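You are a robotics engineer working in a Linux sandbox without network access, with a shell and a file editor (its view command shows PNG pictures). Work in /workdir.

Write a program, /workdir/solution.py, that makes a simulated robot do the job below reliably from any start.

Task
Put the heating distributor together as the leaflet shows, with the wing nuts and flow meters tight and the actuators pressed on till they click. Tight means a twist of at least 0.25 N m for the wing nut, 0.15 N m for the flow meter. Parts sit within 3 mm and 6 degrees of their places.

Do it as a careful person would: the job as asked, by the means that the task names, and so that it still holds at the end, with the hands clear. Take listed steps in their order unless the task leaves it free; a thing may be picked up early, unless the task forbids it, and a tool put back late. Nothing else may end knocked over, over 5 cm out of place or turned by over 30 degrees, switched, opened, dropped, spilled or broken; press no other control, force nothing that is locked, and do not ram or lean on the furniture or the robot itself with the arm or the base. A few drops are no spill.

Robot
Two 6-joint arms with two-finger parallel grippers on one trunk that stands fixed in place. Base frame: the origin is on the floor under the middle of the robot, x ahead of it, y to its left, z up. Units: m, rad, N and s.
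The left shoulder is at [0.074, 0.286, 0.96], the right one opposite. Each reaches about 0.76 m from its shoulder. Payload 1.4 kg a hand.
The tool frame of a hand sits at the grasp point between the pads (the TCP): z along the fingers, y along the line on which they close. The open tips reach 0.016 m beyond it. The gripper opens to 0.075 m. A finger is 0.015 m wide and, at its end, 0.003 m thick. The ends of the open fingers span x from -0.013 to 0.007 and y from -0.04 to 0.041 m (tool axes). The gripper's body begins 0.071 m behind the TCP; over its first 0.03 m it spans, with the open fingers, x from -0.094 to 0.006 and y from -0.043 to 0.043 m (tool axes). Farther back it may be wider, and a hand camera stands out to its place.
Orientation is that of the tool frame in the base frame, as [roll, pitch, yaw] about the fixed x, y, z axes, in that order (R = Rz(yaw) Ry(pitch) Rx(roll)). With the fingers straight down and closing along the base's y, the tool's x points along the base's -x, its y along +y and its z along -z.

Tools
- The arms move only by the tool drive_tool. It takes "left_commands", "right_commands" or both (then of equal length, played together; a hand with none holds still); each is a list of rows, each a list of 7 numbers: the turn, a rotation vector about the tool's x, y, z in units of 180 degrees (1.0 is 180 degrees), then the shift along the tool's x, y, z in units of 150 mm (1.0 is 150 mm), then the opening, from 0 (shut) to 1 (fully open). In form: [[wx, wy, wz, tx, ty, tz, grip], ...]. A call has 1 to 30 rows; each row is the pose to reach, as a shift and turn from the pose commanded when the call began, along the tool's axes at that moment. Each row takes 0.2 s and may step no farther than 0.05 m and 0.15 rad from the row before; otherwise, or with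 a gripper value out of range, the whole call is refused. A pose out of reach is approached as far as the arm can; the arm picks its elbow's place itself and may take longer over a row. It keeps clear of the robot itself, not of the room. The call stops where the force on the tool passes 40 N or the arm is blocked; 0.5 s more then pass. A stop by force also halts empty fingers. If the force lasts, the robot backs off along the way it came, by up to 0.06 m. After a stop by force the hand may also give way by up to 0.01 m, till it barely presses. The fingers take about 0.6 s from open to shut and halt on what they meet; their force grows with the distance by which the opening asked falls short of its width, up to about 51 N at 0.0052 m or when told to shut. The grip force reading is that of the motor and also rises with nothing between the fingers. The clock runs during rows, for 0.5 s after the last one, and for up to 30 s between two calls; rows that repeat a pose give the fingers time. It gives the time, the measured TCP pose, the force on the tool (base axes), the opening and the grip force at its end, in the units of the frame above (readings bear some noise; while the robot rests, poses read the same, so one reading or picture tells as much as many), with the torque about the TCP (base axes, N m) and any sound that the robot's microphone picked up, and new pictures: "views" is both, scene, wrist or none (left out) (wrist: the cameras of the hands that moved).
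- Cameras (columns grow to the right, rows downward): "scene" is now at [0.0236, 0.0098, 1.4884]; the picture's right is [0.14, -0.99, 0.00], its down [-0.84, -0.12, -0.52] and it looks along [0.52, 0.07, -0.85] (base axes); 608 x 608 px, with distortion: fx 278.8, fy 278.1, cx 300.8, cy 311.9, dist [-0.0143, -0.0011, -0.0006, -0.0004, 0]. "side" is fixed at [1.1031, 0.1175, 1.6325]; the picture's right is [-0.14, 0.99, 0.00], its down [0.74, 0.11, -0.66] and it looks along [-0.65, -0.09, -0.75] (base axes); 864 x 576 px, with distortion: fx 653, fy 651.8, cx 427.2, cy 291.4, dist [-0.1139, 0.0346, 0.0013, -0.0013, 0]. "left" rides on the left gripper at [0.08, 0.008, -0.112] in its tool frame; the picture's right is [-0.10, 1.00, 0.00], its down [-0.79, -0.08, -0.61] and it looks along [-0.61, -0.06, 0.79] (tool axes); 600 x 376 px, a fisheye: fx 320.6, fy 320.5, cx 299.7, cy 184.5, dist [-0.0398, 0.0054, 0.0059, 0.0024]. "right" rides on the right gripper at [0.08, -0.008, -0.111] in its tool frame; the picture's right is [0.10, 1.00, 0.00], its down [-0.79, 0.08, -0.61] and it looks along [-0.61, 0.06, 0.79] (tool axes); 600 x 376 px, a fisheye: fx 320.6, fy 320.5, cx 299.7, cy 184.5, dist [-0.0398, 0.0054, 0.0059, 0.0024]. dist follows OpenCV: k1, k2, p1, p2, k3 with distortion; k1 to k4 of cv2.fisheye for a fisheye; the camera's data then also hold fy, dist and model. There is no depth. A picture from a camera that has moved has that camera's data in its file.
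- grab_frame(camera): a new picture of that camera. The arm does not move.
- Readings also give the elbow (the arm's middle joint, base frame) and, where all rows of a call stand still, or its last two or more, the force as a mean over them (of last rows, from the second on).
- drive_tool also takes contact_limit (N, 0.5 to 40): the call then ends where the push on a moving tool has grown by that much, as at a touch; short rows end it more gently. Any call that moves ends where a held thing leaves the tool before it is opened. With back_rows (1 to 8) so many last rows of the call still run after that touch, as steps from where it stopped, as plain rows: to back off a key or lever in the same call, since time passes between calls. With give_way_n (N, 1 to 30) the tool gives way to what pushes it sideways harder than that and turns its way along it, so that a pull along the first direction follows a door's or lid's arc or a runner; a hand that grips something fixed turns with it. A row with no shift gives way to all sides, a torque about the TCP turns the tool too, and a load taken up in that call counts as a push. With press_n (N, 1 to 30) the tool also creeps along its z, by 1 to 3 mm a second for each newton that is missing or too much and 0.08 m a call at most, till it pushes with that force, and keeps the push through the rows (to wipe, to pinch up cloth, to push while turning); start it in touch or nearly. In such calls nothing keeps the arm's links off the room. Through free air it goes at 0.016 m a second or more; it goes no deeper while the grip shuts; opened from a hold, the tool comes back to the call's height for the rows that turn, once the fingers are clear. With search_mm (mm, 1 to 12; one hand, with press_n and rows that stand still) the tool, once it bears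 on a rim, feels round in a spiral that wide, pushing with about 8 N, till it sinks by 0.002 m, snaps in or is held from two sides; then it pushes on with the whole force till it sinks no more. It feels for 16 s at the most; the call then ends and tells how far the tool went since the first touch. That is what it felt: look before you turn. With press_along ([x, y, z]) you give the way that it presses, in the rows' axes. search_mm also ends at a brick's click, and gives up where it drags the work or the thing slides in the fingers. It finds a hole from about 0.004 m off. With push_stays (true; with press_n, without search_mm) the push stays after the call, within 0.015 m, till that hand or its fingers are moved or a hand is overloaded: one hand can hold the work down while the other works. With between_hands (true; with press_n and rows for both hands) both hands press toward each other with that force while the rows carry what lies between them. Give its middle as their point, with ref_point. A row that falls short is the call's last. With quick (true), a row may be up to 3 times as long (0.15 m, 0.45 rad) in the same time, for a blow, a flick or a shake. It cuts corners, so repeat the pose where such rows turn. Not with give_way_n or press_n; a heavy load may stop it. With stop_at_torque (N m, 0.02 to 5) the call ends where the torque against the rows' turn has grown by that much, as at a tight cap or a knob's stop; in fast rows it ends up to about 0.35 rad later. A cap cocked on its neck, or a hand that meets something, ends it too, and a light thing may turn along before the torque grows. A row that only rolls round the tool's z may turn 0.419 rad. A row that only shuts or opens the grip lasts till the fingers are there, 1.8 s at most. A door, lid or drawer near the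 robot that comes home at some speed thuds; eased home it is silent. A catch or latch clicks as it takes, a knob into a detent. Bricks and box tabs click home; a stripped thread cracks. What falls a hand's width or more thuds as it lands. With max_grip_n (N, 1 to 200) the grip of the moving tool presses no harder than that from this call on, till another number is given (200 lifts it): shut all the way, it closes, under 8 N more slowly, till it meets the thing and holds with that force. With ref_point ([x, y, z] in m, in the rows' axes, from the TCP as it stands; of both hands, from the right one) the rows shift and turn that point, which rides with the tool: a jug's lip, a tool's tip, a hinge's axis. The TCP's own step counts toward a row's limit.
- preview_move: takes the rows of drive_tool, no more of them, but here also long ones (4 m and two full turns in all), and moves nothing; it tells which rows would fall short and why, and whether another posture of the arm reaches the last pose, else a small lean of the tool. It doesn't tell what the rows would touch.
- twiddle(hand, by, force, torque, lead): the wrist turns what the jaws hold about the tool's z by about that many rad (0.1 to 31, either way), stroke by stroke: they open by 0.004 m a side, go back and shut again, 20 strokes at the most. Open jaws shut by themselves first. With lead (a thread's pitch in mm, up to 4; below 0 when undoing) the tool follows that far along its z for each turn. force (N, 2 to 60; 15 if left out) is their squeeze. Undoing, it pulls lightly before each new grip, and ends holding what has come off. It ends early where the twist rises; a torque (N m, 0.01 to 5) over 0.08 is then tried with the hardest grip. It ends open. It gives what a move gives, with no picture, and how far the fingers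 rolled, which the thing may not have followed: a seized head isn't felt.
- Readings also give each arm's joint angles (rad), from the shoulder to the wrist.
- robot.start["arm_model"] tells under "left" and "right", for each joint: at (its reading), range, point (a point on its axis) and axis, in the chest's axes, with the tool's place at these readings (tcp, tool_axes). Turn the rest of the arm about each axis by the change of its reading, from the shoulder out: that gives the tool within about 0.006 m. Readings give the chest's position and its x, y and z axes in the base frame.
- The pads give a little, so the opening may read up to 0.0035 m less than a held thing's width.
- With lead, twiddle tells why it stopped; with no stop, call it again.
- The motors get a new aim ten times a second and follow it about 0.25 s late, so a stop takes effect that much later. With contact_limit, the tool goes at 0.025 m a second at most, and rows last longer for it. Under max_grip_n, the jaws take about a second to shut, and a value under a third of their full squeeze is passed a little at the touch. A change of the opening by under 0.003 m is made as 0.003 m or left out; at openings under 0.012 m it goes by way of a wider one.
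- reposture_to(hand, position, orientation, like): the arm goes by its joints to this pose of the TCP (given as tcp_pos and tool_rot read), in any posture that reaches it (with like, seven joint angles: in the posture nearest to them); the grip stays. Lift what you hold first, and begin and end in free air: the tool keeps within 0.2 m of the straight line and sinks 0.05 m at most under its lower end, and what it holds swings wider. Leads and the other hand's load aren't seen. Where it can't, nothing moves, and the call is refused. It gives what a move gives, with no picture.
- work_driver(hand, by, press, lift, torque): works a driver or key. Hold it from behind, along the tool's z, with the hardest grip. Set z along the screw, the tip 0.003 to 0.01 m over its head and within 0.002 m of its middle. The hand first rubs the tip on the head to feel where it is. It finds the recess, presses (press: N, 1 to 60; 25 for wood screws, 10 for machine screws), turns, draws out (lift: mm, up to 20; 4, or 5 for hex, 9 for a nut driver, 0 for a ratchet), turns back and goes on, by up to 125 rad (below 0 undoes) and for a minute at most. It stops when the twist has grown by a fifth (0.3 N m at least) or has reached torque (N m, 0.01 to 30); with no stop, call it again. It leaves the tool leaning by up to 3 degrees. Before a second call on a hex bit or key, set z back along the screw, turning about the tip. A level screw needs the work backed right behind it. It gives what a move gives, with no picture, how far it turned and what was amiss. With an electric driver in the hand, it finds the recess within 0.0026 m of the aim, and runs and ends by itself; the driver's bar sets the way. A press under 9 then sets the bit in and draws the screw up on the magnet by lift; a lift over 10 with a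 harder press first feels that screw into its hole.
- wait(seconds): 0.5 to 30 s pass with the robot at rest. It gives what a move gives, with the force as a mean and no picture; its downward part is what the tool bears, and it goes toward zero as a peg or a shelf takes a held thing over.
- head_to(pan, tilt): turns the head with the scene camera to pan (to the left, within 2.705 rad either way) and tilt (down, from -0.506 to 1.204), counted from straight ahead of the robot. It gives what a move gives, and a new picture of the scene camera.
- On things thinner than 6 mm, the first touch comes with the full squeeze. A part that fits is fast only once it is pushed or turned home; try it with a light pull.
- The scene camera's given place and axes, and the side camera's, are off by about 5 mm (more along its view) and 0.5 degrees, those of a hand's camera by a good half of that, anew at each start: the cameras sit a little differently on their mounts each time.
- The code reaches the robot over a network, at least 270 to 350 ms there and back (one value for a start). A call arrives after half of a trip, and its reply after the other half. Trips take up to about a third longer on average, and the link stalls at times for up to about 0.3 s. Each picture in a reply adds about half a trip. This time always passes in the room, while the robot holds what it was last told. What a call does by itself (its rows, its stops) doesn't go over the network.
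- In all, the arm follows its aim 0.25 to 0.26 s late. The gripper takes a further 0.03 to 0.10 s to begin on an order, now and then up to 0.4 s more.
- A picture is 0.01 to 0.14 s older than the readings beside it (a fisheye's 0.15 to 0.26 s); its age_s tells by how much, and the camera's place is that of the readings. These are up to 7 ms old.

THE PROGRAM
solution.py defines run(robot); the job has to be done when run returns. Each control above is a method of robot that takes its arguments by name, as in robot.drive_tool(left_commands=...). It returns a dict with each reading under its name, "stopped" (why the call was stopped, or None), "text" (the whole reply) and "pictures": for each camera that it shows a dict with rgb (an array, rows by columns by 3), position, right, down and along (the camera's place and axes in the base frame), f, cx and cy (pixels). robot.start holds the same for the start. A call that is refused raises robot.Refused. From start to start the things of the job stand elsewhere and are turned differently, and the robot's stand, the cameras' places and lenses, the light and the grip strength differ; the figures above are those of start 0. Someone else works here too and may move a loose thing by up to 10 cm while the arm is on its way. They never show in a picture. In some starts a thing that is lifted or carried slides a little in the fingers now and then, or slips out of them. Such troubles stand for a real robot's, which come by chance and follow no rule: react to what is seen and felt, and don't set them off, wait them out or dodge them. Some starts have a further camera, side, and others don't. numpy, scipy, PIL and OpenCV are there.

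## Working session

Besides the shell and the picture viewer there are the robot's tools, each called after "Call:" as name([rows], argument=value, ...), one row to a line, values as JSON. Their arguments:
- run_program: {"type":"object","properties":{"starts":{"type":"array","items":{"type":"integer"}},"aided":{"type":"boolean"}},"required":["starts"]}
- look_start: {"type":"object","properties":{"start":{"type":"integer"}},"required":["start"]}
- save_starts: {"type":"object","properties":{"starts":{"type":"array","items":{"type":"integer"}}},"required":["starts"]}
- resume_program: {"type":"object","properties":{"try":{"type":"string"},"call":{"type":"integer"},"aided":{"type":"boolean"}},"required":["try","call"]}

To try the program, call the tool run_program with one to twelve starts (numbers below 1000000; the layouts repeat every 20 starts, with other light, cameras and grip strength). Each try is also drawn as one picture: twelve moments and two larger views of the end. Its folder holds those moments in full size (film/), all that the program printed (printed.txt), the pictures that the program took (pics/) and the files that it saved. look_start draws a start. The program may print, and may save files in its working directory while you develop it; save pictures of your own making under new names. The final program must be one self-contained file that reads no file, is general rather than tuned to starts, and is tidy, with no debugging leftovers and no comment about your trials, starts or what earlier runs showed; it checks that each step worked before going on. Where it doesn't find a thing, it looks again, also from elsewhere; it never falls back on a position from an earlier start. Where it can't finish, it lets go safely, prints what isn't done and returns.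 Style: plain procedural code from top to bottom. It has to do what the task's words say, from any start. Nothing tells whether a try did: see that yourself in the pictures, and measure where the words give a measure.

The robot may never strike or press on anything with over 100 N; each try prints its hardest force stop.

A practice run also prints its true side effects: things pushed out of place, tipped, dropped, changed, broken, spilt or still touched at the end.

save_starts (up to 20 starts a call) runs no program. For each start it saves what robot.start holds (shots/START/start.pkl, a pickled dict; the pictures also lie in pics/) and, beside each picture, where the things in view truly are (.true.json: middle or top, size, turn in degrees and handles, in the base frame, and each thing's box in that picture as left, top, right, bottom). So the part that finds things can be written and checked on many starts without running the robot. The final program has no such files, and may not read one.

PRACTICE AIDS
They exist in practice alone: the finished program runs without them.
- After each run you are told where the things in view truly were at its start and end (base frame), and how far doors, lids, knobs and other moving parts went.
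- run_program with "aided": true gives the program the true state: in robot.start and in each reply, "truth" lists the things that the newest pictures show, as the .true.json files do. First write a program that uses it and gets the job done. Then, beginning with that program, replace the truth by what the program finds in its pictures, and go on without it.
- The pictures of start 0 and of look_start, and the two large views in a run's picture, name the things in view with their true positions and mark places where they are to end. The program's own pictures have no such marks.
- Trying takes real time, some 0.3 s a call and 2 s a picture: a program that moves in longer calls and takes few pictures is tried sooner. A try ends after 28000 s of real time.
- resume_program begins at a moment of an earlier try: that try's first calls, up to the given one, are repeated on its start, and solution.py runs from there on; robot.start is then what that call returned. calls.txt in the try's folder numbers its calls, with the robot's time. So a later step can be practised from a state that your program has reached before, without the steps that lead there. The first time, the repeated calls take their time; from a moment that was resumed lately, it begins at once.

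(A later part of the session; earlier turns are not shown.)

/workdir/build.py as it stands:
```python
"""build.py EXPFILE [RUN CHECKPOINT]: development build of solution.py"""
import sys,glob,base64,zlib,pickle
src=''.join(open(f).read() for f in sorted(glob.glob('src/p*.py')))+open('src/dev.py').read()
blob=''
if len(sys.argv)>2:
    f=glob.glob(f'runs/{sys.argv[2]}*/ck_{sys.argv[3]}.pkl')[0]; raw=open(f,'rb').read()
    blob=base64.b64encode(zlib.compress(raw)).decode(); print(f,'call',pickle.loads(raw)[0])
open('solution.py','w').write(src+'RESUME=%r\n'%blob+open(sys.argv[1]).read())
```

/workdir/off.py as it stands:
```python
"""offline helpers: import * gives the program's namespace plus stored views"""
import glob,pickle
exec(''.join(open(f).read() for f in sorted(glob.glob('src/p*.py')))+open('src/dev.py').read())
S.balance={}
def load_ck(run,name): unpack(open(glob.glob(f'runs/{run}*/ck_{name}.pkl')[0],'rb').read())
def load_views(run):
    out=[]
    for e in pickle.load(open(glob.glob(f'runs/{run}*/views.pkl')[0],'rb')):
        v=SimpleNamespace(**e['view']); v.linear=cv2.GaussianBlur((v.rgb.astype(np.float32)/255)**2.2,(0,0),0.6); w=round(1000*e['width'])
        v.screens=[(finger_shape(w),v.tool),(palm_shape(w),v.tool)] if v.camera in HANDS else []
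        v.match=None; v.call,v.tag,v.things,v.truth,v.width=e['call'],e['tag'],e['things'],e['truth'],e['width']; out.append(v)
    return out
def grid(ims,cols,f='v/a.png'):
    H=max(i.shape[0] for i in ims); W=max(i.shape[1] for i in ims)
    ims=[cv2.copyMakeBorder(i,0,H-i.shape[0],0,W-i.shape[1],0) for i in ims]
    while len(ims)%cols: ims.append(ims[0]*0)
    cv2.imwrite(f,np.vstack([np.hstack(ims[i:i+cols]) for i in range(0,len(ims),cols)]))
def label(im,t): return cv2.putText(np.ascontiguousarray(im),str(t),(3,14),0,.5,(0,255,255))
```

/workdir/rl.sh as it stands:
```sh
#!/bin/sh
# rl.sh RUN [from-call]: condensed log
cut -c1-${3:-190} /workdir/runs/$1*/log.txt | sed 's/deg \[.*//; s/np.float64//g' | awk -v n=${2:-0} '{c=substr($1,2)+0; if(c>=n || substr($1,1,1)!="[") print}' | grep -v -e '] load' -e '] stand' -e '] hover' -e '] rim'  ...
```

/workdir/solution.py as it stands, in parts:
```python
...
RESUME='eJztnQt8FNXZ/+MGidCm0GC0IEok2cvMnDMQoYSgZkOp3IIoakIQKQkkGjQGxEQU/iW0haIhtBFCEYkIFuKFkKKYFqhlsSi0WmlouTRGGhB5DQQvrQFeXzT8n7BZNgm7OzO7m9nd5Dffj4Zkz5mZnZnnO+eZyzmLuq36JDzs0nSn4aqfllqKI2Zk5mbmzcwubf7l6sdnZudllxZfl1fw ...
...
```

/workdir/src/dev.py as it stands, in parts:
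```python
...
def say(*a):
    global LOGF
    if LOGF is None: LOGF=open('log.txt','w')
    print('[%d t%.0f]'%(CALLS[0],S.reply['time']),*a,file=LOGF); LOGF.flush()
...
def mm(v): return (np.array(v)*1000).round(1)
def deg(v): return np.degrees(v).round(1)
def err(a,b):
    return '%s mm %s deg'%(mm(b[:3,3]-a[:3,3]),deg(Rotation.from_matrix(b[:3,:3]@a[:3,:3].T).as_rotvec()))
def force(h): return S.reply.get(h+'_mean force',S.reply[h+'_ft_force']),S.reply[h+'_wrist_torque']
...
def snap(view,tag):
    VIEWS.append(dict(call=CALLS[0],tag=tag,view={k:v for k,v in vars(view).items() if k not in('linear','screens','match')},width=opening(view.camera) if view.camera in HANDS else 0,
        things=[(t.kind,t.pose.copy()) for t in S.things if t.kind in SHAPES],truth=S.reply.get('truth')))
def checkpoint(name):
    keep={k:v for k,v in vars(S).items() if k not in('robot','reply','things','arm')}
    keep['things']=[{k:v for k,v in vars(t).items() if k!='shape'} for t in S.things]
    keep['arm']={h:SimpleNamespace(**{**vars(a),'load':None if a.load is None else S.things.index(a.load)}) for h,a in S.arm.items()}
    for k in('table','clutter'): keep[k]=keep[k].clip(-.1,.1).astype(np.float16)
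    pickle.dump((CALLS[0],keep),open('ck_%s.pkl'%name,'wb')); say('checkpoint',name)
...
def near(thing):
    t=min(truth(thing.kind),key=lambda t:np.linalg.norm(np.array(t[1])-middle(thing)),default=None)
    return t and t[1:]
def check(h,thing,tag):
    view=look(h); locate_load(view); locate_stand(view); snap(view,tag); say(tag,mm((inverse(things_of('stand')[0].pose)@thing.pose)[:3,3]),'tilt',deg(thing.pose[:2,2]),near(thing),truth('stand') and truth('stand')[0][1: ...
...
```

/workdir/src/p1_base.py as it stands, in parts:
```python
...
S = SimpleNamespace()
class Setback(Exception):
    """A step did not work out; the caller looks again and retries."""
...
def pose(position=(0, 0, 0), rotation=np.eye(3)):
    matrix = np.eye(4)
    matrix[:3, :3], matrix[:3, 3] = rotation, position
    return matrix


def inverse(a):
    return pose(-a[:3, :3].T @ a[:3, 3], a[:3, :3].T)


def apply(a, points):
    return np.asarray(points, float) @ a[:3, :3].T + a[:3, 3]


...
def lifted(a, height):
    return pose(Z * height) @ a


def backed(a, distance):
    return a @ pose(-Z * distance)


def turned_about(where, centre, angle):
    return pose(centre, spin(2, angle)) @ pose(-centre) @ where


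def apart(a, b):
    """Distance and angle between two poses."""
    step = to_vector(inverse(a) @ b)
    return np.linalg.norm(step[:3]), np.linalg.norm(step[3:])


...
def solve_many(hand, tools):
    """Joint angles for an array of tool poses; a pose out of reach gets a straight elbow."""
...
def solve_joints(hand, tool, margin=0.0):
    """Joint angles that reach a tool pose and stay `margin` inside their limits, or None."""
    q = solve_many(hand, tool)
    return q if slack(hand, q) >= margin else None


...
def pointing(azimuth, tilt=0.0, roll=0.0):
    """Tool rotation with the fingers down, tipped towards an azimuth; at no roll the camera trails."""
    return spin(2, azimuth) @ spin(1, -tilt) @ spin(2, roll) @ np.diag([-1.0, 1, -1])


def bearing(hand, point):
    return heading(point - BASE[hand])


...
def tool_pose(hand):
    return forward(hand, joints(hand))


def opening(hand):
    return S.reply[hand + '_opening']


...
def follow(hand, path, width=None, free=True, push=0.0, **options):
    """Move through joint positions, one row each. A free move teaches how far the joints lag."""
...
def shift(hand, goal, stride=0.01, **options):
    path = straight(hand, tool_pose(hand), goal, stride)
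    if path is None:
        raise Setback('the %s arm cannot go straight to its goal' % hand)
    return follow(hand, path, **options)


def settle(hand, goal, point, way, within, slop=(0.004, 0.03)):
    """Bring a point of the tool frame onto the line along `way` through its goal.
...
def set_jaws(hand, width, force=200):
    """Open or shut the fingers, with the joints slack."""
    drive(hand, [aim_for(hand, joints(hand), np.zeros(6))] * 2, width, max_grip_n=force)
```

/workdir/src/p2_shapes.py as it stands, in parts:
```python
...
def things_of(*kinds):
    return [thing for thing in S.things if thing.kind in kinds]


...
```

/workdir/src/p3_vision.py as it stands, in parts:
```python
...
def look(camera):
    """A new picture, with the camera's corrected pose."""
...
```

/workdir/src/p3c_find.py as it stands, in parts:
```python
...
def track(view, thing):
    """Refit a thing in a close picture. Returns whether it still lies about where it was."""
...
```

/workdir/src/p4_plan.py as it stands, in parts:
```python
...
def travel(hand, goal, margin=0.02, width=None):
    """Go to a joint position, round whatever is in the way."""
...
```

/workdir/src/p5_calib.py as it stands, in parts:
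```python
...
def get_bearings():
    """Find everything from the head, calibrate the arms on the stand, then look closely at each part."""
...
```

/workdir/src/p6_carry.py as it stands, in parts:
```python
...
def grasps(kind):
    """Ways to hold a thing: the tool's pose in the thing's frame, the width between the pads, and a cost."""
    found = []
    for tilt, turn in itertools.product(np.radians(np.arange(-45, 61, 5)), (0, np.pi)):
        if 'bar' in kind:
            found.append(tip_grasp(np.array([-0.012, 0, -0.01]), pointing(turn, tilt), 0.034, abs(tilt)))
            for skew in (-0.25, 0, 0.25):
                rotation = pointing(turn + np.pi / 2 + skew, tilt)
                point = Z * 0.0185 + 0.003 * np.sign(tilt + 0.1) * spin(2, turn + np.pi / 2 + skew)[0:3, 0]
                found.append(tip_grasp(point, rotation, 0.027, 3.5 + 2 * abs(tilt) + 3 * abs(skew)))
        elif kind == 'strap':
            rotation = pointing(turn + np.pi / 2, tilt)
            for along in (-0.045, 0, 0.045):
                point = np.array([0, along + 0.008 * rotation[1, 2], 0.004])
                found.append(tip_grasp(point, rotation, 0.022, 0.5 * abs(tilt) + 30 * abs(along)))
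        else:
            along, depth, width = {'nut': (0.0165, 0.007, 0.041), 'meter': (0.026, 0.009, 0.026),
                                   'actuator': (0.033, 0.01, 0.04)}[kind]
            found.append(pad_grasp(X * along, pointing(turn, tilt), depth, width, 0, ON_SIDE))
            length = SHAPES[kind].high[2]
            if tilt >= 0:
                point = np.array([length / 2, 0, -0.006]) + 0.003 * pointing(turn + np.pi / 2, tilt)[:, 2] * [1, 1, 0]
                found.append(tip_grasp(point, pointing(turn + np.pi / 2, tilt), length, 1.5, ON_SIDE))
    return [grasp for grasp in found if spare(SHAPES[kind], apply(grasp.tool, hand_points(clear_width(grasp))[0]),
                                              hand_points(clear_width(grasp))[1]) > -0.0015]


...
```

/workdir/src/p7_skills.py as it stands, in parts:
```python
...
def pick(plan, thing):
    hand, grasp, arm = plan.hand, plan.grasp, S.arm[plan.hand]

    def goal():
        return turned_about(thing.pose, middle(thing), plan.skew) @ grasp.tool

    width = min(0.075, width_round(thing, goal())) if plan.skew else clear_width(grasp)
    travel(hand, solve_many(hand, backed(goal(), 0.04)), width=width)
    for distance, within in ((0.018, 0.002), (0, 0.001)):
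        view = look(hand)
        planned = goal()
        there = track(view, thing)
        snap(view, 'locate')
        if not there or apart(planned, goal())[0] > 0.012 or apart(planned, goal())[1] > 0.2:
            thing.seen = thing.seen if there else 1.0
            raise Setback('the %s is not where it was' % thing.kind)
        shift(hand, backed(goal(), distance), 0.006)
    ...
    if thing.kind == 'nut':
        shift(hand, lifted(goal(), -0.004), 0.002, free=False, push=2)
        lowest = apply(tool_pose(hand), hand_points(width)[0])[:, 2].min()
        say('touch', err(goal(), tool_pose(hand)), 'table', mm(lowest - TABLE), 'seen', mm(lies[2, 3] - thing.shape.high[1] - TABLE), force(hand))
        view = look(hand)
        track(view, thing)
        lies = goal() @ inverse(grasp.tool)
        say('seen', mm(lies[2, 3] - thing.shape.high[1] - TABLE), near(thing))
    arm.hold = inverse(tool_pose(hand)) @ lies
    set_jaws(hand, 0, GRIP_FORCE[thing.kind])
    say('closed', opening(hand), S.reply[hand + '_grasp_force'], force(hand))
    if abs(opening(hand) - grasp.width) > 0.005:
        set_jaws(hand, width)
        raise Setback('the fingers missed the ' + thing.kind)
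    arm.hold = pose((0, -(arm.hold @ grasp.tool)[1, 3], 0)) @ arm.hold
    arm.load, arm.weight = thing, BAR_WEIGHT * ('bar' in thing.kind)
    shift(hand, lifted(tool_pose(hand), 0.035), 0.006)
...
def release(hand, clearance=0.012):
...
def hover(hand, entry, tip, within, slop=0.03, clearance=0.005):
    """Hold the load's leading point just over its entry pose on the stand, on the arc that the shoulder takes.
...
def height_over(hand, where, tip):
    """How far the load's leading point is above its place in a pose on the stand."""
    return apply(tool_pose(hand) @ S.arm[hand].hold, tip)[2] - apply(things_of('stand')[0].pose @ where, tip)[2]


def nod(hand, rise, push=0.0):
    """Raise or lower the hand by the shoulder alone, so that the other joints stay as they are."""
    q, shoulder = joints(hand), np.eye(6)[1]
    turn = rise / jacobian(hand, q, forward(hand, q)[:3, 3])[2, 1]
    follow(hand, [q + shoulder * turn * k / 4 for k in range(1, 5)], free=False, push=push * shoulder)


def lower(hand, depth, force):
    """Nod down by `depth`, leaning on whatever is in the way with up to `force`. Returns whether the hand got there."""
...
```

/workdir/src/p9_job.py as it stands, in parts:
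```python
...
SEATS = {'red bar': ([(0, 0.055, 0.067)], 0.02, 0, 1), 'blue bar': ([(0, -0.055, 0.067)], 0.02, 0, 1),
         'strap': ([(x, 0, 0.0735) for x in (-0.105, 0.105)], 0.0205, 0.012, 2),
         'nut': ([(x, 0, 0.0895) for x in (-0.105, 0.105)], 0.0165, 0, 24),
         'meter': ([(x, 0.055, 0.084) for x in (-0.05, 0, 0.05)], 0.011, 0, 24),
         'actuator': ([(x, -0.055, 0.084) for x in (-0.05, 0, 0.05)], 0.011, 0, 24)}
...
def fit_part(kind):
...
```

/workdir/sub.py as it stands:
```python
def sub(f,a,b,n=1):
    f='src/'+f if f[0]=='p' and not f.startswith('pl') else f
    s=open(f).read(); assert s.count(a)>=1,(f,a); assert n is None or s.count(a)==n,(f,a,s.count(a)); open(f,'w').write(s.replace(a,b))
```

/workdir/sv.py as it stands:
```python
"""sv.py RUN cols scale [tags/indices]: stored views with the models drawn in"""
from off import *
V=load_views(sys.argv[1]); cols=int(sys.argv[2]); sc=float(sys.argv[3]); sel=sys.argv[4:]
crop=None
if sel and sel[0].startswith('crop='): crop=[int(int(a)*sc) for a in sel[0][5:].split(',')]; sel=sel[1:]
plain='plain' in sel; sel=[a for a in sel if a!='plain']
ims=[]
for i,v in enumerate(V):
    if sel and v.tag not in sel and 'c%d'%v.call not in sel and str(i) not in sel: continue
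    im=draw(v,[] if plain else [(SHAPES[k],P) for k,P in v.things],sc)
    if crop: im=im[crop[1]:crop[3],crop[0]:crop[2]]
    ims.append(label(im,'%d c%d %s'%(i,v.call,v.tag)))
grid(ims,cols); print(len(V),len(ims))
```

View /workdir/v/a.png

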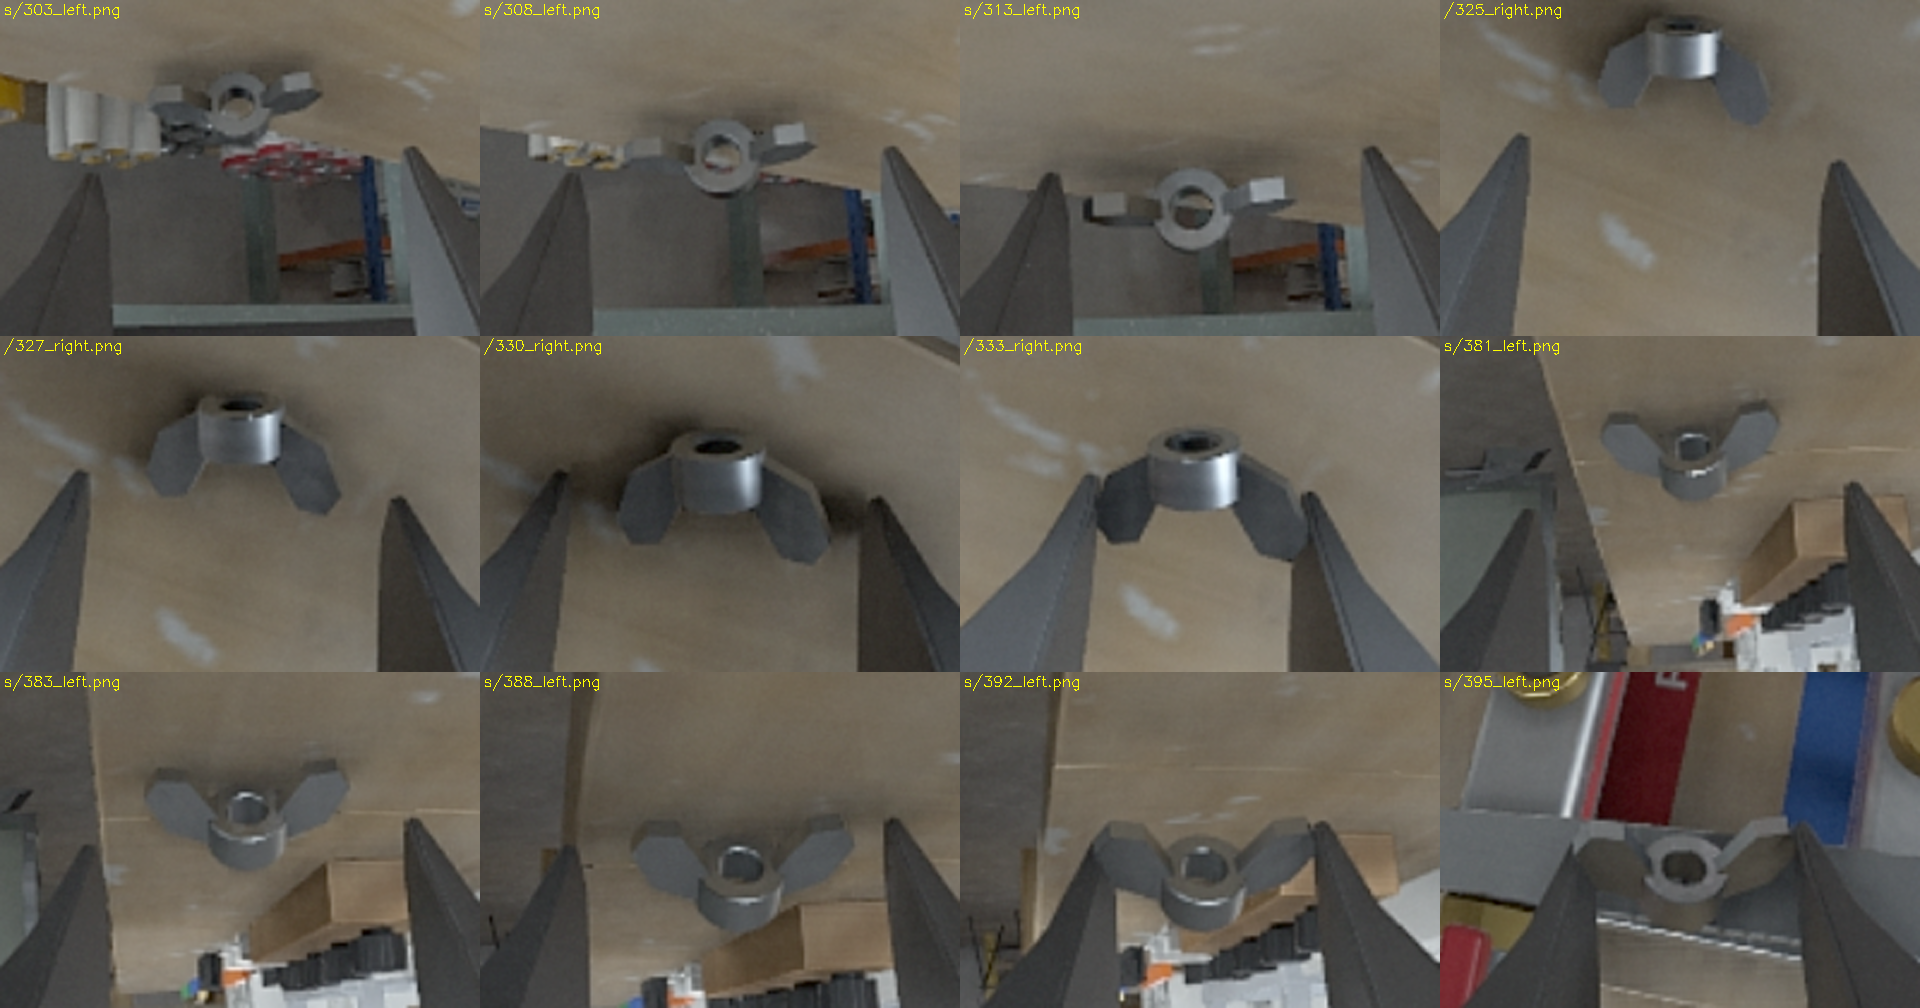

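```bash
cd /workdir && python3 - <<'E'
from sub import sub
s=open('src/p7_skills.py').read()
a=s.index("    for distance, within in ((0.018, 0.002), (0, 0.001)):"); b=s.index("    arm.hold = inverse(tool_pose(hand)) @ lies")
s=s[:a]+'''    known = thing.pose
    for distance, within in ((0.018, 0.002), (0, 0.001), (0, 0.0006))[:2 + (thing.kind == 'nut')]:
        view, thing.pose = look(hand), known
        planned = goal()
        there = track(view, thing)
        snap(view, 'locate')
        if not there or apart(planned, goal())[0] > 0.012 or apart(planned, goal())[1] > 0.2:
            thing.seen = thing.seen if there else 1.0
            raise Setback('the %s is not where it was' % thing.kind)
        settle(hand, backed(goal(), distance), 0.01 * Z, goal()[:3, 2], within, (0.002 if distance == 0 else 0.006, 0.04))
    say('at grasp', err(np.eye(4), inverse(goal()) @ tool_pose(hand)))
    lies = goal() @ inverse(grasp.tool)
'''+s[b:]
open('src/p7_skills.py','w').write(s)
sub('p6_carry.py',"'nut': (0.0165, 0.007, 0.041)","'nut': (0.0145, 0.0075, 0.041)")
E
cat > exp.py <<'E'
def twist(h,centre,angle,drop=0,push=0,**o):
    T=tool_pose(h); n=int(abs(angle)/.07)+1
    path=[solve_joints(h,lifted(turned_about(T,centre,angle*k/n),-drop*k/n)) for k in range(1,n+1)]
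    path=[q for q in path if q is not None]
    r=follow(h,path,free=False,push=push,**o)
    say('twist',len(path),n,err(T,tool_pose(h)),force(h),opening(h))
def experiment(h,seat):
    th=S.arm[h].load; st=things_of('stand')[0]; entry=lifted(seat,SEATS[th.kind][1]); tip=np.zeros(3)
    travel(h, solve_many(h, lifted(st.pose @ entry, 0.018) @ inverse(S.arm[h].hold)))
    S.cur=h,seat; checkpoint('over')
    say('LAND',mm(hover(h,entry,tip,.0004))); lower(h,height_over(h,entry,tip)+.006,2); check(h,th,'down'); checkpoint('down')
    for k in range(3):
        twist(h,apply(st.pose,seat[:3,3]),-.45,.0005,2); check(h,th,'turned')
    T=tool_pose(h); nod(h,.008); say('pull',err(T,tool_pose(h)),force(h)); check(h,th,'pulled')
def main():
    if not RESUME: get_bearings(); checkpoint('cal')
    fit_part('nut')
E
sed -i "s/ -e 'at grasp'//" rl.sh; python3 build.py exp.py 031 cal
```

```text
runs/031_start13/ck_cal.pkl call 57
```

Call:
resume_program(try="031_start13", call=57, aided=true)

```text
start 13: the program ran to its end; ended at 237 s after 34 calls; force stops 0; side effects: hm nut1 is still touched; picture: runs/035_start13/film.png
truly, at the start (base frame, m): distributor stand middle [0.513, 0.208, 0.793], turned -86.0 degrees; red flow bar middle [0.561, 0.444, 0.788], turned -10.0 degrees; blue return bar middle [0.575, 0.531, 0.788], turned -10.0 degrees; clamp strap middle [0.361, 0.302, 0.747], turned 8.0 degrees; clamp strap middle [0.371, 0.128, 0.747], turned -6.0 degrees; wing nut middle [0.346, -0.008, 0.748], turned 133.0 degrees; wing nut middle [0.288, -0.12, 0.748], turned 139.0 degrees; flow meter middle [0.602, -0.189, 0.753], turned -52.0 degrees; valve actuator middle [0.471, -0.303, 0.76], turned 84.0 degrees; flow meter middle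 [0.277, 0.101, 0.753], turned 142.0 degrees; valve actuator middle [0.569, 0.002, 0.76], turned 1.0 degrees; flow meter middle [0.572, -0.261, 0.753], turned 148.0 degrees; valve actuator middle [0.466, 0.021, 0.76], turned -3.0 degrees; thumb screw middle [0.35, -0.395, 0.762], turned -90.0 degrees; thumb screw middle [0.35, -0.437, 0.762], turned -90.0 degrees; thumb screw middle [0.35, -0.479, 0.762], turned -90.0 degrees
truly, at the end (base frame, m): distributor stand middle [0.513, 0.208, 0.793], turned -86.0 degrees; red flow bar middle [0.561, 0.444, 0.788], turned -10.0 degrees; blue return bar middle [0.575, 0.531, 0.788], turned -10.0 degrees; clamp strap middle [0.361, 0.302, 0.747], turned 8.0 degrees; clamp strap middle [0.371, 0.128, 0.747], turned -6.0 degrees; wing nut middle [0.346, -0.008, 0.748], turned 133.0 degrees; wing nut middle [0.506, 0.313, 0.848], turned -3.0 degrees; flow meter middle [0.602, -0.189, 0.753], turned -52.0 degrees; valve actuator middle [0.471, -0.303, 0.76], turned 84.0 degrees; flow meter middle [0.277, 0.101, 0.753], turned 142.0 degrees; valve actuator middle [0.569, 0.002, 0.76], turned 1.0 degrees; flow meter middle [0.572, -0.261, 0.753], turned 148.0 degrees; valve actuator middle [0.466, 0.021, 0.76], turned -3.0 degrees; bar rest middle [0.585, 0.485, 0.76], turned -10.0 degrees; distributor leaflet middle [0.749, 0.121, 0.873], turned -86.0 degrees; thumb screw middle [0.35, -0.521, 0.762], turned -90.0 degrees
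,th,'turned')
    ~~~~~^^^^^^^^^^^^^^^^^^^^^^^^^^^^^^^^^^^^^^^^^^
  File "solution.py", line 1710, in twist
    r=follow(h,path,free=False,push=push,**o)
  File "solution.py", line 1695, in follow
    q0=joints(hand); r=_follow(hand,path,width,free,**o)
                       ~~~~~~~^^^^^^^^^^^^^^^^^^^^^^^^^^
  File "solution.py", line 273, in follow
    arm.side = np.where(np.abs(np.array(path) - start).max(0) > 0.03, lead, np.clip(side + moved / BACKLASH, -1, 1))
                               ~~~~~~~~~~~~~~~^~~~~~~
ValueError: operands could not be broadcast together with shapes (0,) (6,)
```

```bash
cd /workdir && ./rl.sh 035 0 220 | head -70
```

```text
[57 t172] plan nut left 1 0.0 0.041 45.0 cam True [0.5063 0.3133 0.846 ] 4.0
[60 t182] track nut 0.55 0.48 62 [ 1.4 -1.4  0.4] mm [-0.2 -0.1  0.6] deg
[63 t187] track nut 0.49 0.36 56 [ 1.2 -1.4  0.7] mm [-0.2 -0.   0.2] deg
[68 t194] track nut 0.55 0.35 64 [ 0.7 -1.7  0.6] mm [ 0.1  0.1 -0.3] deg
[70 t198] at grasp [-0.2 -0.5 -1. ] mm [-0.2 -0.1 -0.3] deg
[71 t200] closed 0.0408 25.6 ([-1.4, 1.6, 0.7], [-0.05, -0.02, 0.01])
[75 t214] checkpoint over
[88 t233]   lower 0.0 1.1 [-1.6, -1.9, 2.1]
[89 t233] down [-104.9   -0.8  101. ] tilt [1.3 0.5] ([0.506, 0.312, 0.849], 19.0, 3) ([0.513, 0.208, 0.793], -86.0)
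[89 t233] checkpoint down
[90 t236] twist 6 7 [ 2.5  0.5 -1.8] mm [ -0.    0.3 -22. ] deg ([-12.3, -5.4, 2.8], [0.05, -0.23, 0.1]) 0.0408
[91 t236] turned [-106.9   -1.1   99.7] tilt [ 1.7 -0. ] ([0.506, 0.313, 0.848], -3.0, 0) ([0.513, 0.208, 0.793], -86.0)
[91 t236] Traceback (most recent call last):
  File "solution.py", line 1688, in run
    main()
    ~~~~^^
  File "solution.py", line 1722, in main
    fit_part('nut')
    ~~~~~~~~^^^^^^^
  File "solution.py", line 1614, in fit_part
    return experiment(hand, seat)
  File "solution.py", line 1718, in experiment
    twist(h,apply(st.pose,seat[:3,3]),-.45,.0005,2); check(h,th,'turned')
    ~~~~~^^^^^^^^^^^^^^^^^^^^^^^^^^^^^^^^^^^^^^^^^^
  File "solution.py", line 1710, in twist
    r=follow(h,path,free=False,push=push,**o)
  File "solution.py", line 1695, in follow
    q0=joints(hand); r=_follow(hand,path,width,free,**o)
                       ~~~~~~~^^^^^^^^^^^^^^^^^^^^^^^^^^
  File "solution.py", line 273, in follow
    arm.side = np.where(np.abs(np.array(path) - start).max(0) > 0.03, lead, np.clip(side + moved / BACKLASH, -1, 1))
                               ~~~~~~~~~~~~~~~^~~~~~~
ValueError: operands could not be broadcast together with shapes (0,) (6,) 
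```

```bash
cd /workdir && cat > exp.py <<'E'
def twist(h,centre,angle,drop=0,push=0,width=None,**o):
    T=tool_pose(h); n=int(abs(angle)/.11)+1
    path=[solve_joints(h,lifted(turned_about(T,centre,angle*k/n),-drop*k/n)) for k in range(1,n+1)]
    path=[q for q in path if q is not None]
    r=follow(h,path,width,free=False,push=push,**o)
    say('twist',len(path),n,err(T,tool_pose(h)).replace('deg','d'),force(h),opening(h)); return r
def experiment(h,seat):
    th=S.arm[h].load; st=things_of('stand')[0]; entry=lifted(seat,SEATS[th.kind][1]); tip=np.zeros(3)
    travel(h, solve_many(h, lifted(st.pose @ entry, 0.018) @ inverse(S.arm[h].hold)))
    say('LAND',mm(hover(h,entry,tip,.0004))); lower(h,height_over(h,entry,tip)+.008,2); check(h,th,'down')
    release(h); v=look(h); say('released',near(th)); snap(v,'rel'); S.cur=h,seat,S.things.index(th); checkpoint('rel'); strokes()
def strokes():
    h,seat,i=S.cur; th=S.things[i]; st=things_of('stand')[0]
    c=apply(st.pose,seat[:3,3]); yaw=np.radians(near(th)[1]); z=near(th)[0][2]-.0106
    b=bearing(h,c); az=b+np.pi/2+((yaw+np.pi/2-b-np.pi/2+np.pi/2)%np.pi-np.pi/2)
    say('az',deg(az-b))
    def G(az,z): return pose(np.r_[c[:2],z+.0145+.008],pointing(az,0))
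    travel(h,solve_many(h,backed(G(az,z),.03)),width=.056)
    settle(h,G(az,z),.01*Z,Z,.001,(.002,.04))
    for k in range(14):
        set_jaws(h,0,30); w=opening(h)
        ok=twist(h,c,-np.pi,0,1,stop_at_torque=.4)
        v=look(h); snap(v,'s'); say('STROKE',k,w,near(th))
        set_jaws(h,.056)
        if not ok: break
        z=near(th)[0][2]-.0106
        twist(h,c,np.pi); settle(h,G(az,z),.01*Z,Z,.001,(.002,.04))
def main():
    if not RESUME: get_bearings(); checkpoint('cal')
    fit_part('nut')
E
python3 build.py exp.py 031 cal
```

```text
runs/031_start13/ck_cal.pkl call 57
```

Call:
resume_program(try="031_start13", call=57, aided=true)

```text
start 13: the program ran to its end; ended at 372 s after 88 calls; force stops 0; side effects: none; picture: runs/036_start13/film.png
truly, at the start (base frame, m): distributor stand middle [0.513, 0.208, 0.793], turned -86.0 degrees; red flow bar middle [0.561, 0.444, 0.788], turned -10.0 degrees; blue return bar middle [0.575, 0.531, 0.788], turned -10.0 degrees; clamp strap middle [0.361, 0.302, 0.747], turned 8.0 degrees; clamp strap middle [0.371, 0.128, 0.747], turned -6.0 degrees; wing nut middle [0.346, -0.008, 0.748], turned 133.0 degrees; wing nut middle [0.288, -0.12, 0.748], turned 139.0 degrees; flow meter middle [0.602, -0.189, 0.753], turned -52.0 degrees; valve actuator middle [0.471, -0.303, 0.76], turned 84.0 degrees; flow meter middle [0.277, 0.101, 0.753], turned 142.0 degrees; valve actuator middle [0.569, 0.002, 0.76], turned 1.0 degrees; flow meter middle [0.572, -0.261, 0.753], turned 148.0 degrees; valve actuator middle [0.466, 0.021, 0.76], turned -3.0 degrees; thumb screw middle [0.35, -0.395, 0.762], turned -90.0 degrees; thumb screw middle [0.35, -0.437, 0.762], turned -90.0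 degrees; thumb screw middle [0.35, -0.479, 0.762], turned -90.0 degrees
truly, at the end (base frame, m): distributor stand middle [0.513, 0.208, 0.793], turned -86.0 degrees; red flow bar middle [0.561, 0.444, 0.788], turned -10.0 degrees; blue return bar middle [0.575, 0.531, 0.788], turned -10.0 degrees; clamp strap middle [0.361, 0.302, 0.747], turned 8.0 degrees; clamp strap middle [0.371, 0.128, 0.747], turned -6.0 degrees; wing nut middle [0.291, -0.287, 0.747], turned -180.0 degrees; wing nut middle [0.505, 0.313, 0.848], turned 91.0 degrees; flow meter middle [0.602, -0.189, 0.753], turned -52.0 degrees; valve actuator middle [0.471, -0.303, 0.76], turned 84.0 degrees; flow meter middle [0.277, 0.101, 0.753], turned 142.0 degrees; valve actuator middle [0.569, 0.002, 0.76], turned 1.0 degrees; flow meter middle [0.572, -0.261, 0.753], turned 148.0 degrees; valve actuator middle [0.466, 0.021, 0.76], turned -3.0 degrees; thumb screw middle [0.35, -0.395, 0.762], turned -90.0 degrees; thumb screw middle [0.35, -0.437, 0.762], turned -90.0 degrees; screw holder middle [0.35, -0.458, 0.751], turned -90.0 degrees
Traceback (most recent call last):
  File "solution.py", line 1688, in run
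    main()
    ~~~~^^
  File "solution.py", line 1735, in main
    fit_part('nut')
    ~~~~~~~~^^^^^^^
  File "solution.py", line 1623, in fit_part
    raise Setback('the %s could not be fitted' % kind)
<run_path>.Setback: the nut could not be fitted
```

```bash
cd /workdir && ./rl.sh 036 0 220 | head -70
```

```text
[57 t172] plan nut left 1 0.0 0.041 45.0 cam True [0.5063 0.3133 0.846 ] 4.0
[60 t182] track nut 0.58 0.49 65 [ 2.1 -0.8  0.7] mm [-0.2 -0.   1.3] deg
[67 t193] track nut 0.52 0.38 59 [ 0.9 -1.3  0.6] mm [-0.2 -0.   1.2] deg
[70 t197] track nut 0.61 0.34 70 [-0.2 -2.   0.7] mm [0.1 0.1 0. ] deg
[70 t197] at grasp [ 0.1  0.1 -1. ] mm [-1.  -0.5 -0.2] deg
[71 t200] closed 0.0396 30.5 ([-0.9, 0.4, -0.3], [0.0, 0.0, -0.02])
[87 t228]    >> drive_tool {} stopped in row 6 (left hand): the held thing left the tool; the commanded pose is now the measured one | left joints allow a turn about the tool's z of: [3.665, -0.524] / stopped in row 6 (l
[88 t232] SETBACK the nut slipped from the fingers
[89 t232]    >> drive_tool {} stopped in row 6 (left hand): the held thing left the tool; the commanded pose is now the measured one | left joints allow a turn about the tool's z of: [3.665, -0.524] / stopped in row 6 (l
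[92 t242] locate nut 0.57 0.47 23 [58.3 34.1 12.2] mm [ -62.7   95.1 -109.7] deg
[92 t242] plan nut right 2 0.0 0.041 5.0 cam True [ 0.295  -0.3006  0.7483] 8.0
[96 t260] track nut 0.80 0.60 93 [ 0.3 -4.3  1.1] mm [-0.1 -0.1  8.3] deg
[101 t267] track nut 0.75 0.59 87 [ 0.4 -3.9  1.2] mm [-0.1 -0.   8.5] deg
[106 t274] track nut 0.75 0.59 87 [ 1.2 -3.2  0. ] mm [-0.2 -0.   8. ] deg
[115 t288] at grasp [0.3 0.5 1. ] mm [-0.4 -0.2 -0.7] deg
[116 t290] closed 0.0408 25.6 ([-0.7, -0.7, 0.6], [-0.01, 0.01, -0.01])
[124 t308] track nut 0.30 0.46 35 [ 1.1  1.1 -0.2] mm [ 0.  -0.1  2.7] deg
[124 t308] plan nut left 1 0.0 0.041 45.2 cam True [0.5071 0.3118 0.8477] 4.0
[129 t332] track nut 0.32 0.52 37 [-5.3 -5.   2.2] mm [ -0.   -0.1 -11.1] deg
[133 t338] track nut 0.22 0.54 25 [-4.2 -1.8  1.8] mm [-0.  -0.1  3.7] deg
[133 t338] SETBACK the nut is not where it was
[137 t357] locate nut 0.58 0.43 56 [-4.2  1.6 -1.8] mm [-0.1  0.1 -1.7] deg
[137 t357] plan nut right 2 0.0 0.0212 0.0 cam False [ 0.295  -0.3006  0.7483] 9.5
[139 t362] track nut 0.54 0.49 60 [ 0.8 -0.1  0.5] mm [-0.  -0.1  0.3] deg
[141 t365] track nut 0.41 0.49 46 [ 0.3 -0.2  0.5] mm [ 0.  -0.1  0.3] deg
[143 t368] track nut 0.28 0.52 31 [ 0.4 -0.3  0.7] mm [ 0.  -0.1  0.9] deg
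[143 t368] SETBACK the nut is not where it was
[145 t371] locate nut 0.57 0.43 56 [-0.9 -0.3 -0.3] mm [-0.  -0.  -0.3] deg
[145 t371] SETBACK there is no way to take the nut
[145 t371] SETBACK there is no way to take the nut
[145 t371] SETBACK there is no way to take the nut
[145 t371] Traceback (most recent call last):
  File "solution.py", line 1688, in run
    main()
    ~~~~^^
  File "solution.py", line 1735, in main
    fit_part('nut')
    ~~~~~~~~^^^^^^^
  File "solution.py", line 1623, in fit_part
    raise Setback('the %s could not be fitted' % kind)
<run_path>.Setback: the nut could not be fitted
```

```bash
cd /workdir && python3 - <<'E'
s=open('exp.py').read()
s=s.replace("""    say('LAND',mm(hover(h,entry,tip,.0004))); lower(h,height_over(h,entry,tip)+.008,2); check(h,th,'down')
    release(h); v=look(h);""","""    say('LAND',mm(hover(h,entry,tip,.0004)))
    try:
        lower(h,height_over(h,entry,tip)+.006,0); check(h,th,'down'); release(h)
    except Setback as e:
        say(e); set_jaws(h,.06); shift(h,backed(tool_pose(h),.035)); th.pose=st.pose@entry
    v=look(h);""")
open('exp.py','w').write(s)
E
python3 build.py exp.py 031 cal; python3 sv.py 036 4 2.4 crop=200,80,400,220 0 1 2 3 4 5 6 7
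```

```text
runs/031_start13/ck_cal.pkl call 57
19 8
```

Call:
resume_program(try="031_start13", call=57, aided=true)

```text
start 13: the program ran to its end; ended at 565 s after 157 calls; force stops 0; side effects: none; picture: runs/037_start13/film.png
truly, at the start (base frame, m): distributor stand middle [0.513, 0.208, 0.793], turned -86.0 degrees; red flow bar middle [0.561, 0.444, 0.788], turned -10.0 degrees; blue return bar middle [0.575, 0.531, 0.788], turned -10.0 degrees; clamp strap middle [0.361, 0.302, 0.747], turned 8.0 degrees; clamp strap middle [0.371, 0.128, 0.747], turned -6.0 degrees; wing nut middle [0.346, -0.008, 0.748], turned 133.0 degrees; wing nut middle [0.288, -0.12, 0.748], turned 139.0 degrees; flow meter middle [0.602, -0.189, 0.753], turned -52.0 degrees; valve actuator middle [0.471, -0.303, 0.76], turned 84.0 degrees; flow meter middle [0.277, 0.101, 0.753], turned 142.0 degrees; valve actuator middle [0.569, 0.002, 0.76], turned 1.0 degrees; flow meter middle [0.572, -0.261, 0.753], turned 148.0 degrees; valve actuator middle [0.466, 0.021, 0.76], turned -3.0 degrees; thumb screw middle [0.35, -0.395, 0.762], turned -90.0 degrees; thumb screw middle [0.35, -0.437, 0.762], turned -90.0 degrees; thumb screw middle [0.35, -0.479, 0.762], turned -90.0 degrees
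truly, at the end (base frame, m): distributor stand middle [0.513, 0.208, 0.793], turned -86.0 degrees; red flow bar middle [0.561, 0.444, 0.788], turned -10.0 degrees; blue return bar middle [0.575, 0.531, 0.788], turned -10.0 degrees; clamp strap middle [0.361, 0.302, 0.747], turned 8.0 degrees; clamp strap middle [0.371, 0.128, 0.747], turned -6.0 degrees; wing nut middle [0.346, -0.008, 0.748], turned 133.0 degrees; wing nut middle [0.506, 0.313, 0.841], turned 73.0 degrees; flow meter middle [0.602, -0.189, 0.753], turned -52.0 degrees; valve actuator middle [0.471, -0.303, 0.76], turned 84.0 degrees; flow meter middle [0.277, 0.101, 0.753], turned 142.0 degrees; valve actuator middle [0.569, 0.002, 0.76], turned 1.0 degrees; flow meter middle [0.572, -0.261, 0.753], turned 148.0 degrees; valve actuator middle [0.466, 0.021, 0.76], turned -3.0 degrees; bar rest middle [0.585, 0.485, 0.76], turned -10.0 degrees; distributor leaflet middle [0.749, 0.121, 0.873], turned -86.0 degrees; thumb screw middle [0.35, -0.521, 0.762], turned -90.0 degrees
```

```bash
cd /workdir && ./rl.sh 037 0 220 | head -70
```

```text
[57 t172] plan nut left 1 0.0 0.041 45.0 cam True [0.5063 0.3133 0.846 ] 4.0
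[60 t182] track nut 0.57 0.48 64 [ 1.5 -1.   0.6] mm [-0.2 -0.   1.1] deg
[63 t187] track nut 0.48 0.38 55 [ 1.3 -1.3  0.7] mm [-0.2  0.   0.5] deg
[67 t193] track nut 0.47 0.33 54 [ 0.8 -1.5  0.7] mm [0.  0.2 0.1] deg
[68 t195] at grasp [-0.3 -0.2 -1.8] mm [-0.4 -0.1 -0.1] deg
[69 t198] closed 0.0408 31.0 ([-0.6, -0.2, 0.1], [0.03, -0.01, -0.01])
[89 t233]   lower 0.0 0.4 [-3.1, -2.1, 1.8]
[90 t233] down [-106.1   -0.8  100.7] tilt [1.7 0.1] ([0.506, 0.312, 0.849], 18.0, 3) ([0.513, 0.208, 0.793], -86.0)
[94 t239] released ([0.506, 0.313, 0.848], 18.0, 0)
[94 t239] checkpoint rel
[94 t239] az 106.7
[100 t260] twist 29 29 [-2.4  4.8 -0.6] mm [  -0.3    0.7 -178.9] d ([6.8, 1.1, 0.8], [0.17, -0.17, 0.11]) 0.0408
[101 t260] STROKE 0 0.0408 ([0.506, 0.313, 0.848], -160.0, 0)
[104 t270] twist 29 29 [ 4.1 -0.9 -0.5] mm [   0.3    0.3 -179.9] d ([7.19, 1.44, -0.07], [0.02, 0.05, -0.07]) 0.0558
[109 t285] twist 29 29 [-1.7  5.4 -0.5] mm [  -0.4    1.9 -178.6] d ([6.5, -0.2, 1.3], [0.07, -0.41, 0.08]) 0.0408
[110 t285] STROKE 1 0.0408 ([0.506, 0.313, 0.847], 21.0, 0)
[113 t295] twist 29 29 [  2.5 -11.1   0.2] mm [  0.3   0.9 179.2] d ([5.7, 2.2, 0.0], [0.01, 0.09, -0.03]) 0.0558
[117 t309] twist 29 29 [-2.3  7.  -0.9] mm [  -0.2    1.9 -179.2] d ([5.5, 1.1, -0.8], [-0.02, -0.05, 0.12]) 0.0408
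[118 t309] STROKE 2 0.0408 ([0.506, 0.313, 0.847], -159.0, 0)
[121 t319] twist 29 29 [  4.8 -12.2   0.6] mm [ -0.3   0.7 180. ] d ([7.23, 0.8, -0.4], [0.08, 0.08, -0.06]) 0.0558
[126 t335] twist 29 29 [-2.8  7.6 -1.1] mm [  -0.5    0.4 -178.7] d ([6.1, 1.6, 0.1], [0.16, -0.38, 0.1]) 0.0408
[127 t335] STROKE 3 0.0408 ([0.506, 0.313, 0.846], 23.0, 0)
[130 t345] twist 29 29 [ 3.6 -2.4  0.8] mm [ -0.2  -0.5 179.8] d ([7.04, 1.66, 0.2], [-0.04, 0.03, -0.05]) 0.0558
[135 t360] twist 29 29 [-2.1  6.3 -1.4] mm [  -0.2    0.8 -178.8] d ([7.9, 1.1, 1.2], [0.02, -0.04, 0.12]) 0.0408
[136 t360] STROKE 4 0.0408 ([0.506, 0.313, 0.845], -156.0, 0)
[139 t370] twist 29 29 [ 3.3 -1.8  0.2] mm [  0.2  -0.3 179.8] d ([6.94, 1.71, -0.5], [-0.03, 0.02, -0.06]) 0.0558
[146 t387] twist 29 29 [-1.5  5.4 -0.6] mm [  -0.7    1.3 -178.9] d ([6.4, 1.4, 1.5], [0.2, -0.35, 0.11]) 0.0405
[147 t387] STROKE 5 0.0408 ([0.506, 0.313, 0.845], 25.0, 0)
[150 t398] twist 29 29 [ 0.9 -4.2 -1.1] mm [  -0.     0.3 -179.9] d ([6.17, 1.33, -0.56], [-0.07, 0.05, -0.08]) 0.0555
[155 t412] twist 29 29 [-1.8  5.5 -1. ] mm [  -0.6    1.4 -179.1] d ([7.0, 0.1, 0.1], [0.02, -0.26, 0.09]) 0.0405
[156 t412] STROKE 6 0.0408 ([0.506, 0.313, 0.844], -154.0, 0)
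[159 t422] twist 29 29 [ 1.5 -8.1 -0.7] mm [ -0.3  -0.6 179.9] d ([5.6, 1.66, -0.14], [-0.08, 0.01, -0.08]) 0.0555
[165 t438] twist 29 29 [-2.   6.2 -0.6] mm [  -0.8    2.2 -178.7] d ([5.6, 0.0, 0.8], [0.1, -0.38, 0.09]) 0.0405
[166 t438] STROKE 7 0.0405 ([0.506, 0.313, 0.843], 28.0, 0)
[169 t448] twist 29 29 [ 4.5 -9.3  0.7] mm [ -0.3   0.4 179.9] d ([7.24, 0.06, -0.18], [0.0, 0.05, -0.05]) 0.0555
[175 t465] twist 29 29 [-3.   8.3 -0.6] mm [  -0.6    2.3 -178.7] d ([7.4, 0.9, 0.2], [0.11, -0.17, 0.13]) 0.0405
[176 t465] STROKE 8 0.0405 ([0.506, 0.313, 0.843], -151.0, 0)
[179 t475] twist 29 29 [  6.  -10.9   0.1] mm [ -0.1   0.3 179.6] d ([6.8, 0.4, -1.1], [0.07, 0.05, -0.04]) 0.0564
[186 t493] twist 29 29 [-2.2  4.2 -0.8] mm [  -0.4    1.3 -178.6] d ([6.7, 1.8, 0.9], [0.14, -0.26, 0.1]) 0.0405
[187 t493] STROKE 9 0.0405 ([0.506, 0.313, 0.842], 32.0, 0)
[190 t503] twist 29 29 [ 4.  -1.4 -0.1] mm [ -0.   -0.2 180. ] d ([5.99, 0.54, -0.75], [-0.05, 0.03, -0.13]) 0.0564
[196 t520] twist 29 29 [-2.9  5.8 -0.7] mm [  -0.2    1.3 -178.6] d ([7.0, 2.1, 0.2], [0.1, -0.22, 0.13]) 0.0399
[197 t520] STROKE 10 0.0402 ([0.506, 0.313, 0.842], -145.0, 0)
[200 t530] twist 29 29 [ 6.2 -1.2  0.5] mm [ -0.1  -0.3 179.9] d ([7.01, 0.33, -0.07], [-0.07, 0.03, -0.08]) 0.0558
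[204 t545] twist 29 29 [-1.6  4.7 -0.3] mm [  0.3  -2.2 179.9] d ([5.7, 0.6, 0.4], [0.06, -0.11, -0.04]) 0.0378
[205 t545] STROKE 11 0.0399 ([0.506, 0.313, 0.841], 44.0, 0)
[208 t555] twist 29 29 [ 2.3 -7.1  0.2] mm [  0.1   0.  179.8] d ([7.29, 0.67, -0.29], [0.03, 0.08, -0.07]) 0.0558
[211 t559]    >> drive_tool {'stop_at_torque': 0.4} stopped in row 4 (left hand): the held thing left the tool; the commanded pose is now the measured one | left joints allow a turn about the tool's z of: [3.665, -0.524]
[212 t563] twist 29 29 [-1.3  2.7 -1.9] mm [ -0.1   0.5 -14.9] d ([-0.5, -1.1, 0.3], [0.01, 0.01, -0.02]) 0.015
[213 t563] STROKE 12 0.0378 ([0.506, 0.313, 0.841], 73.0, 0)
```

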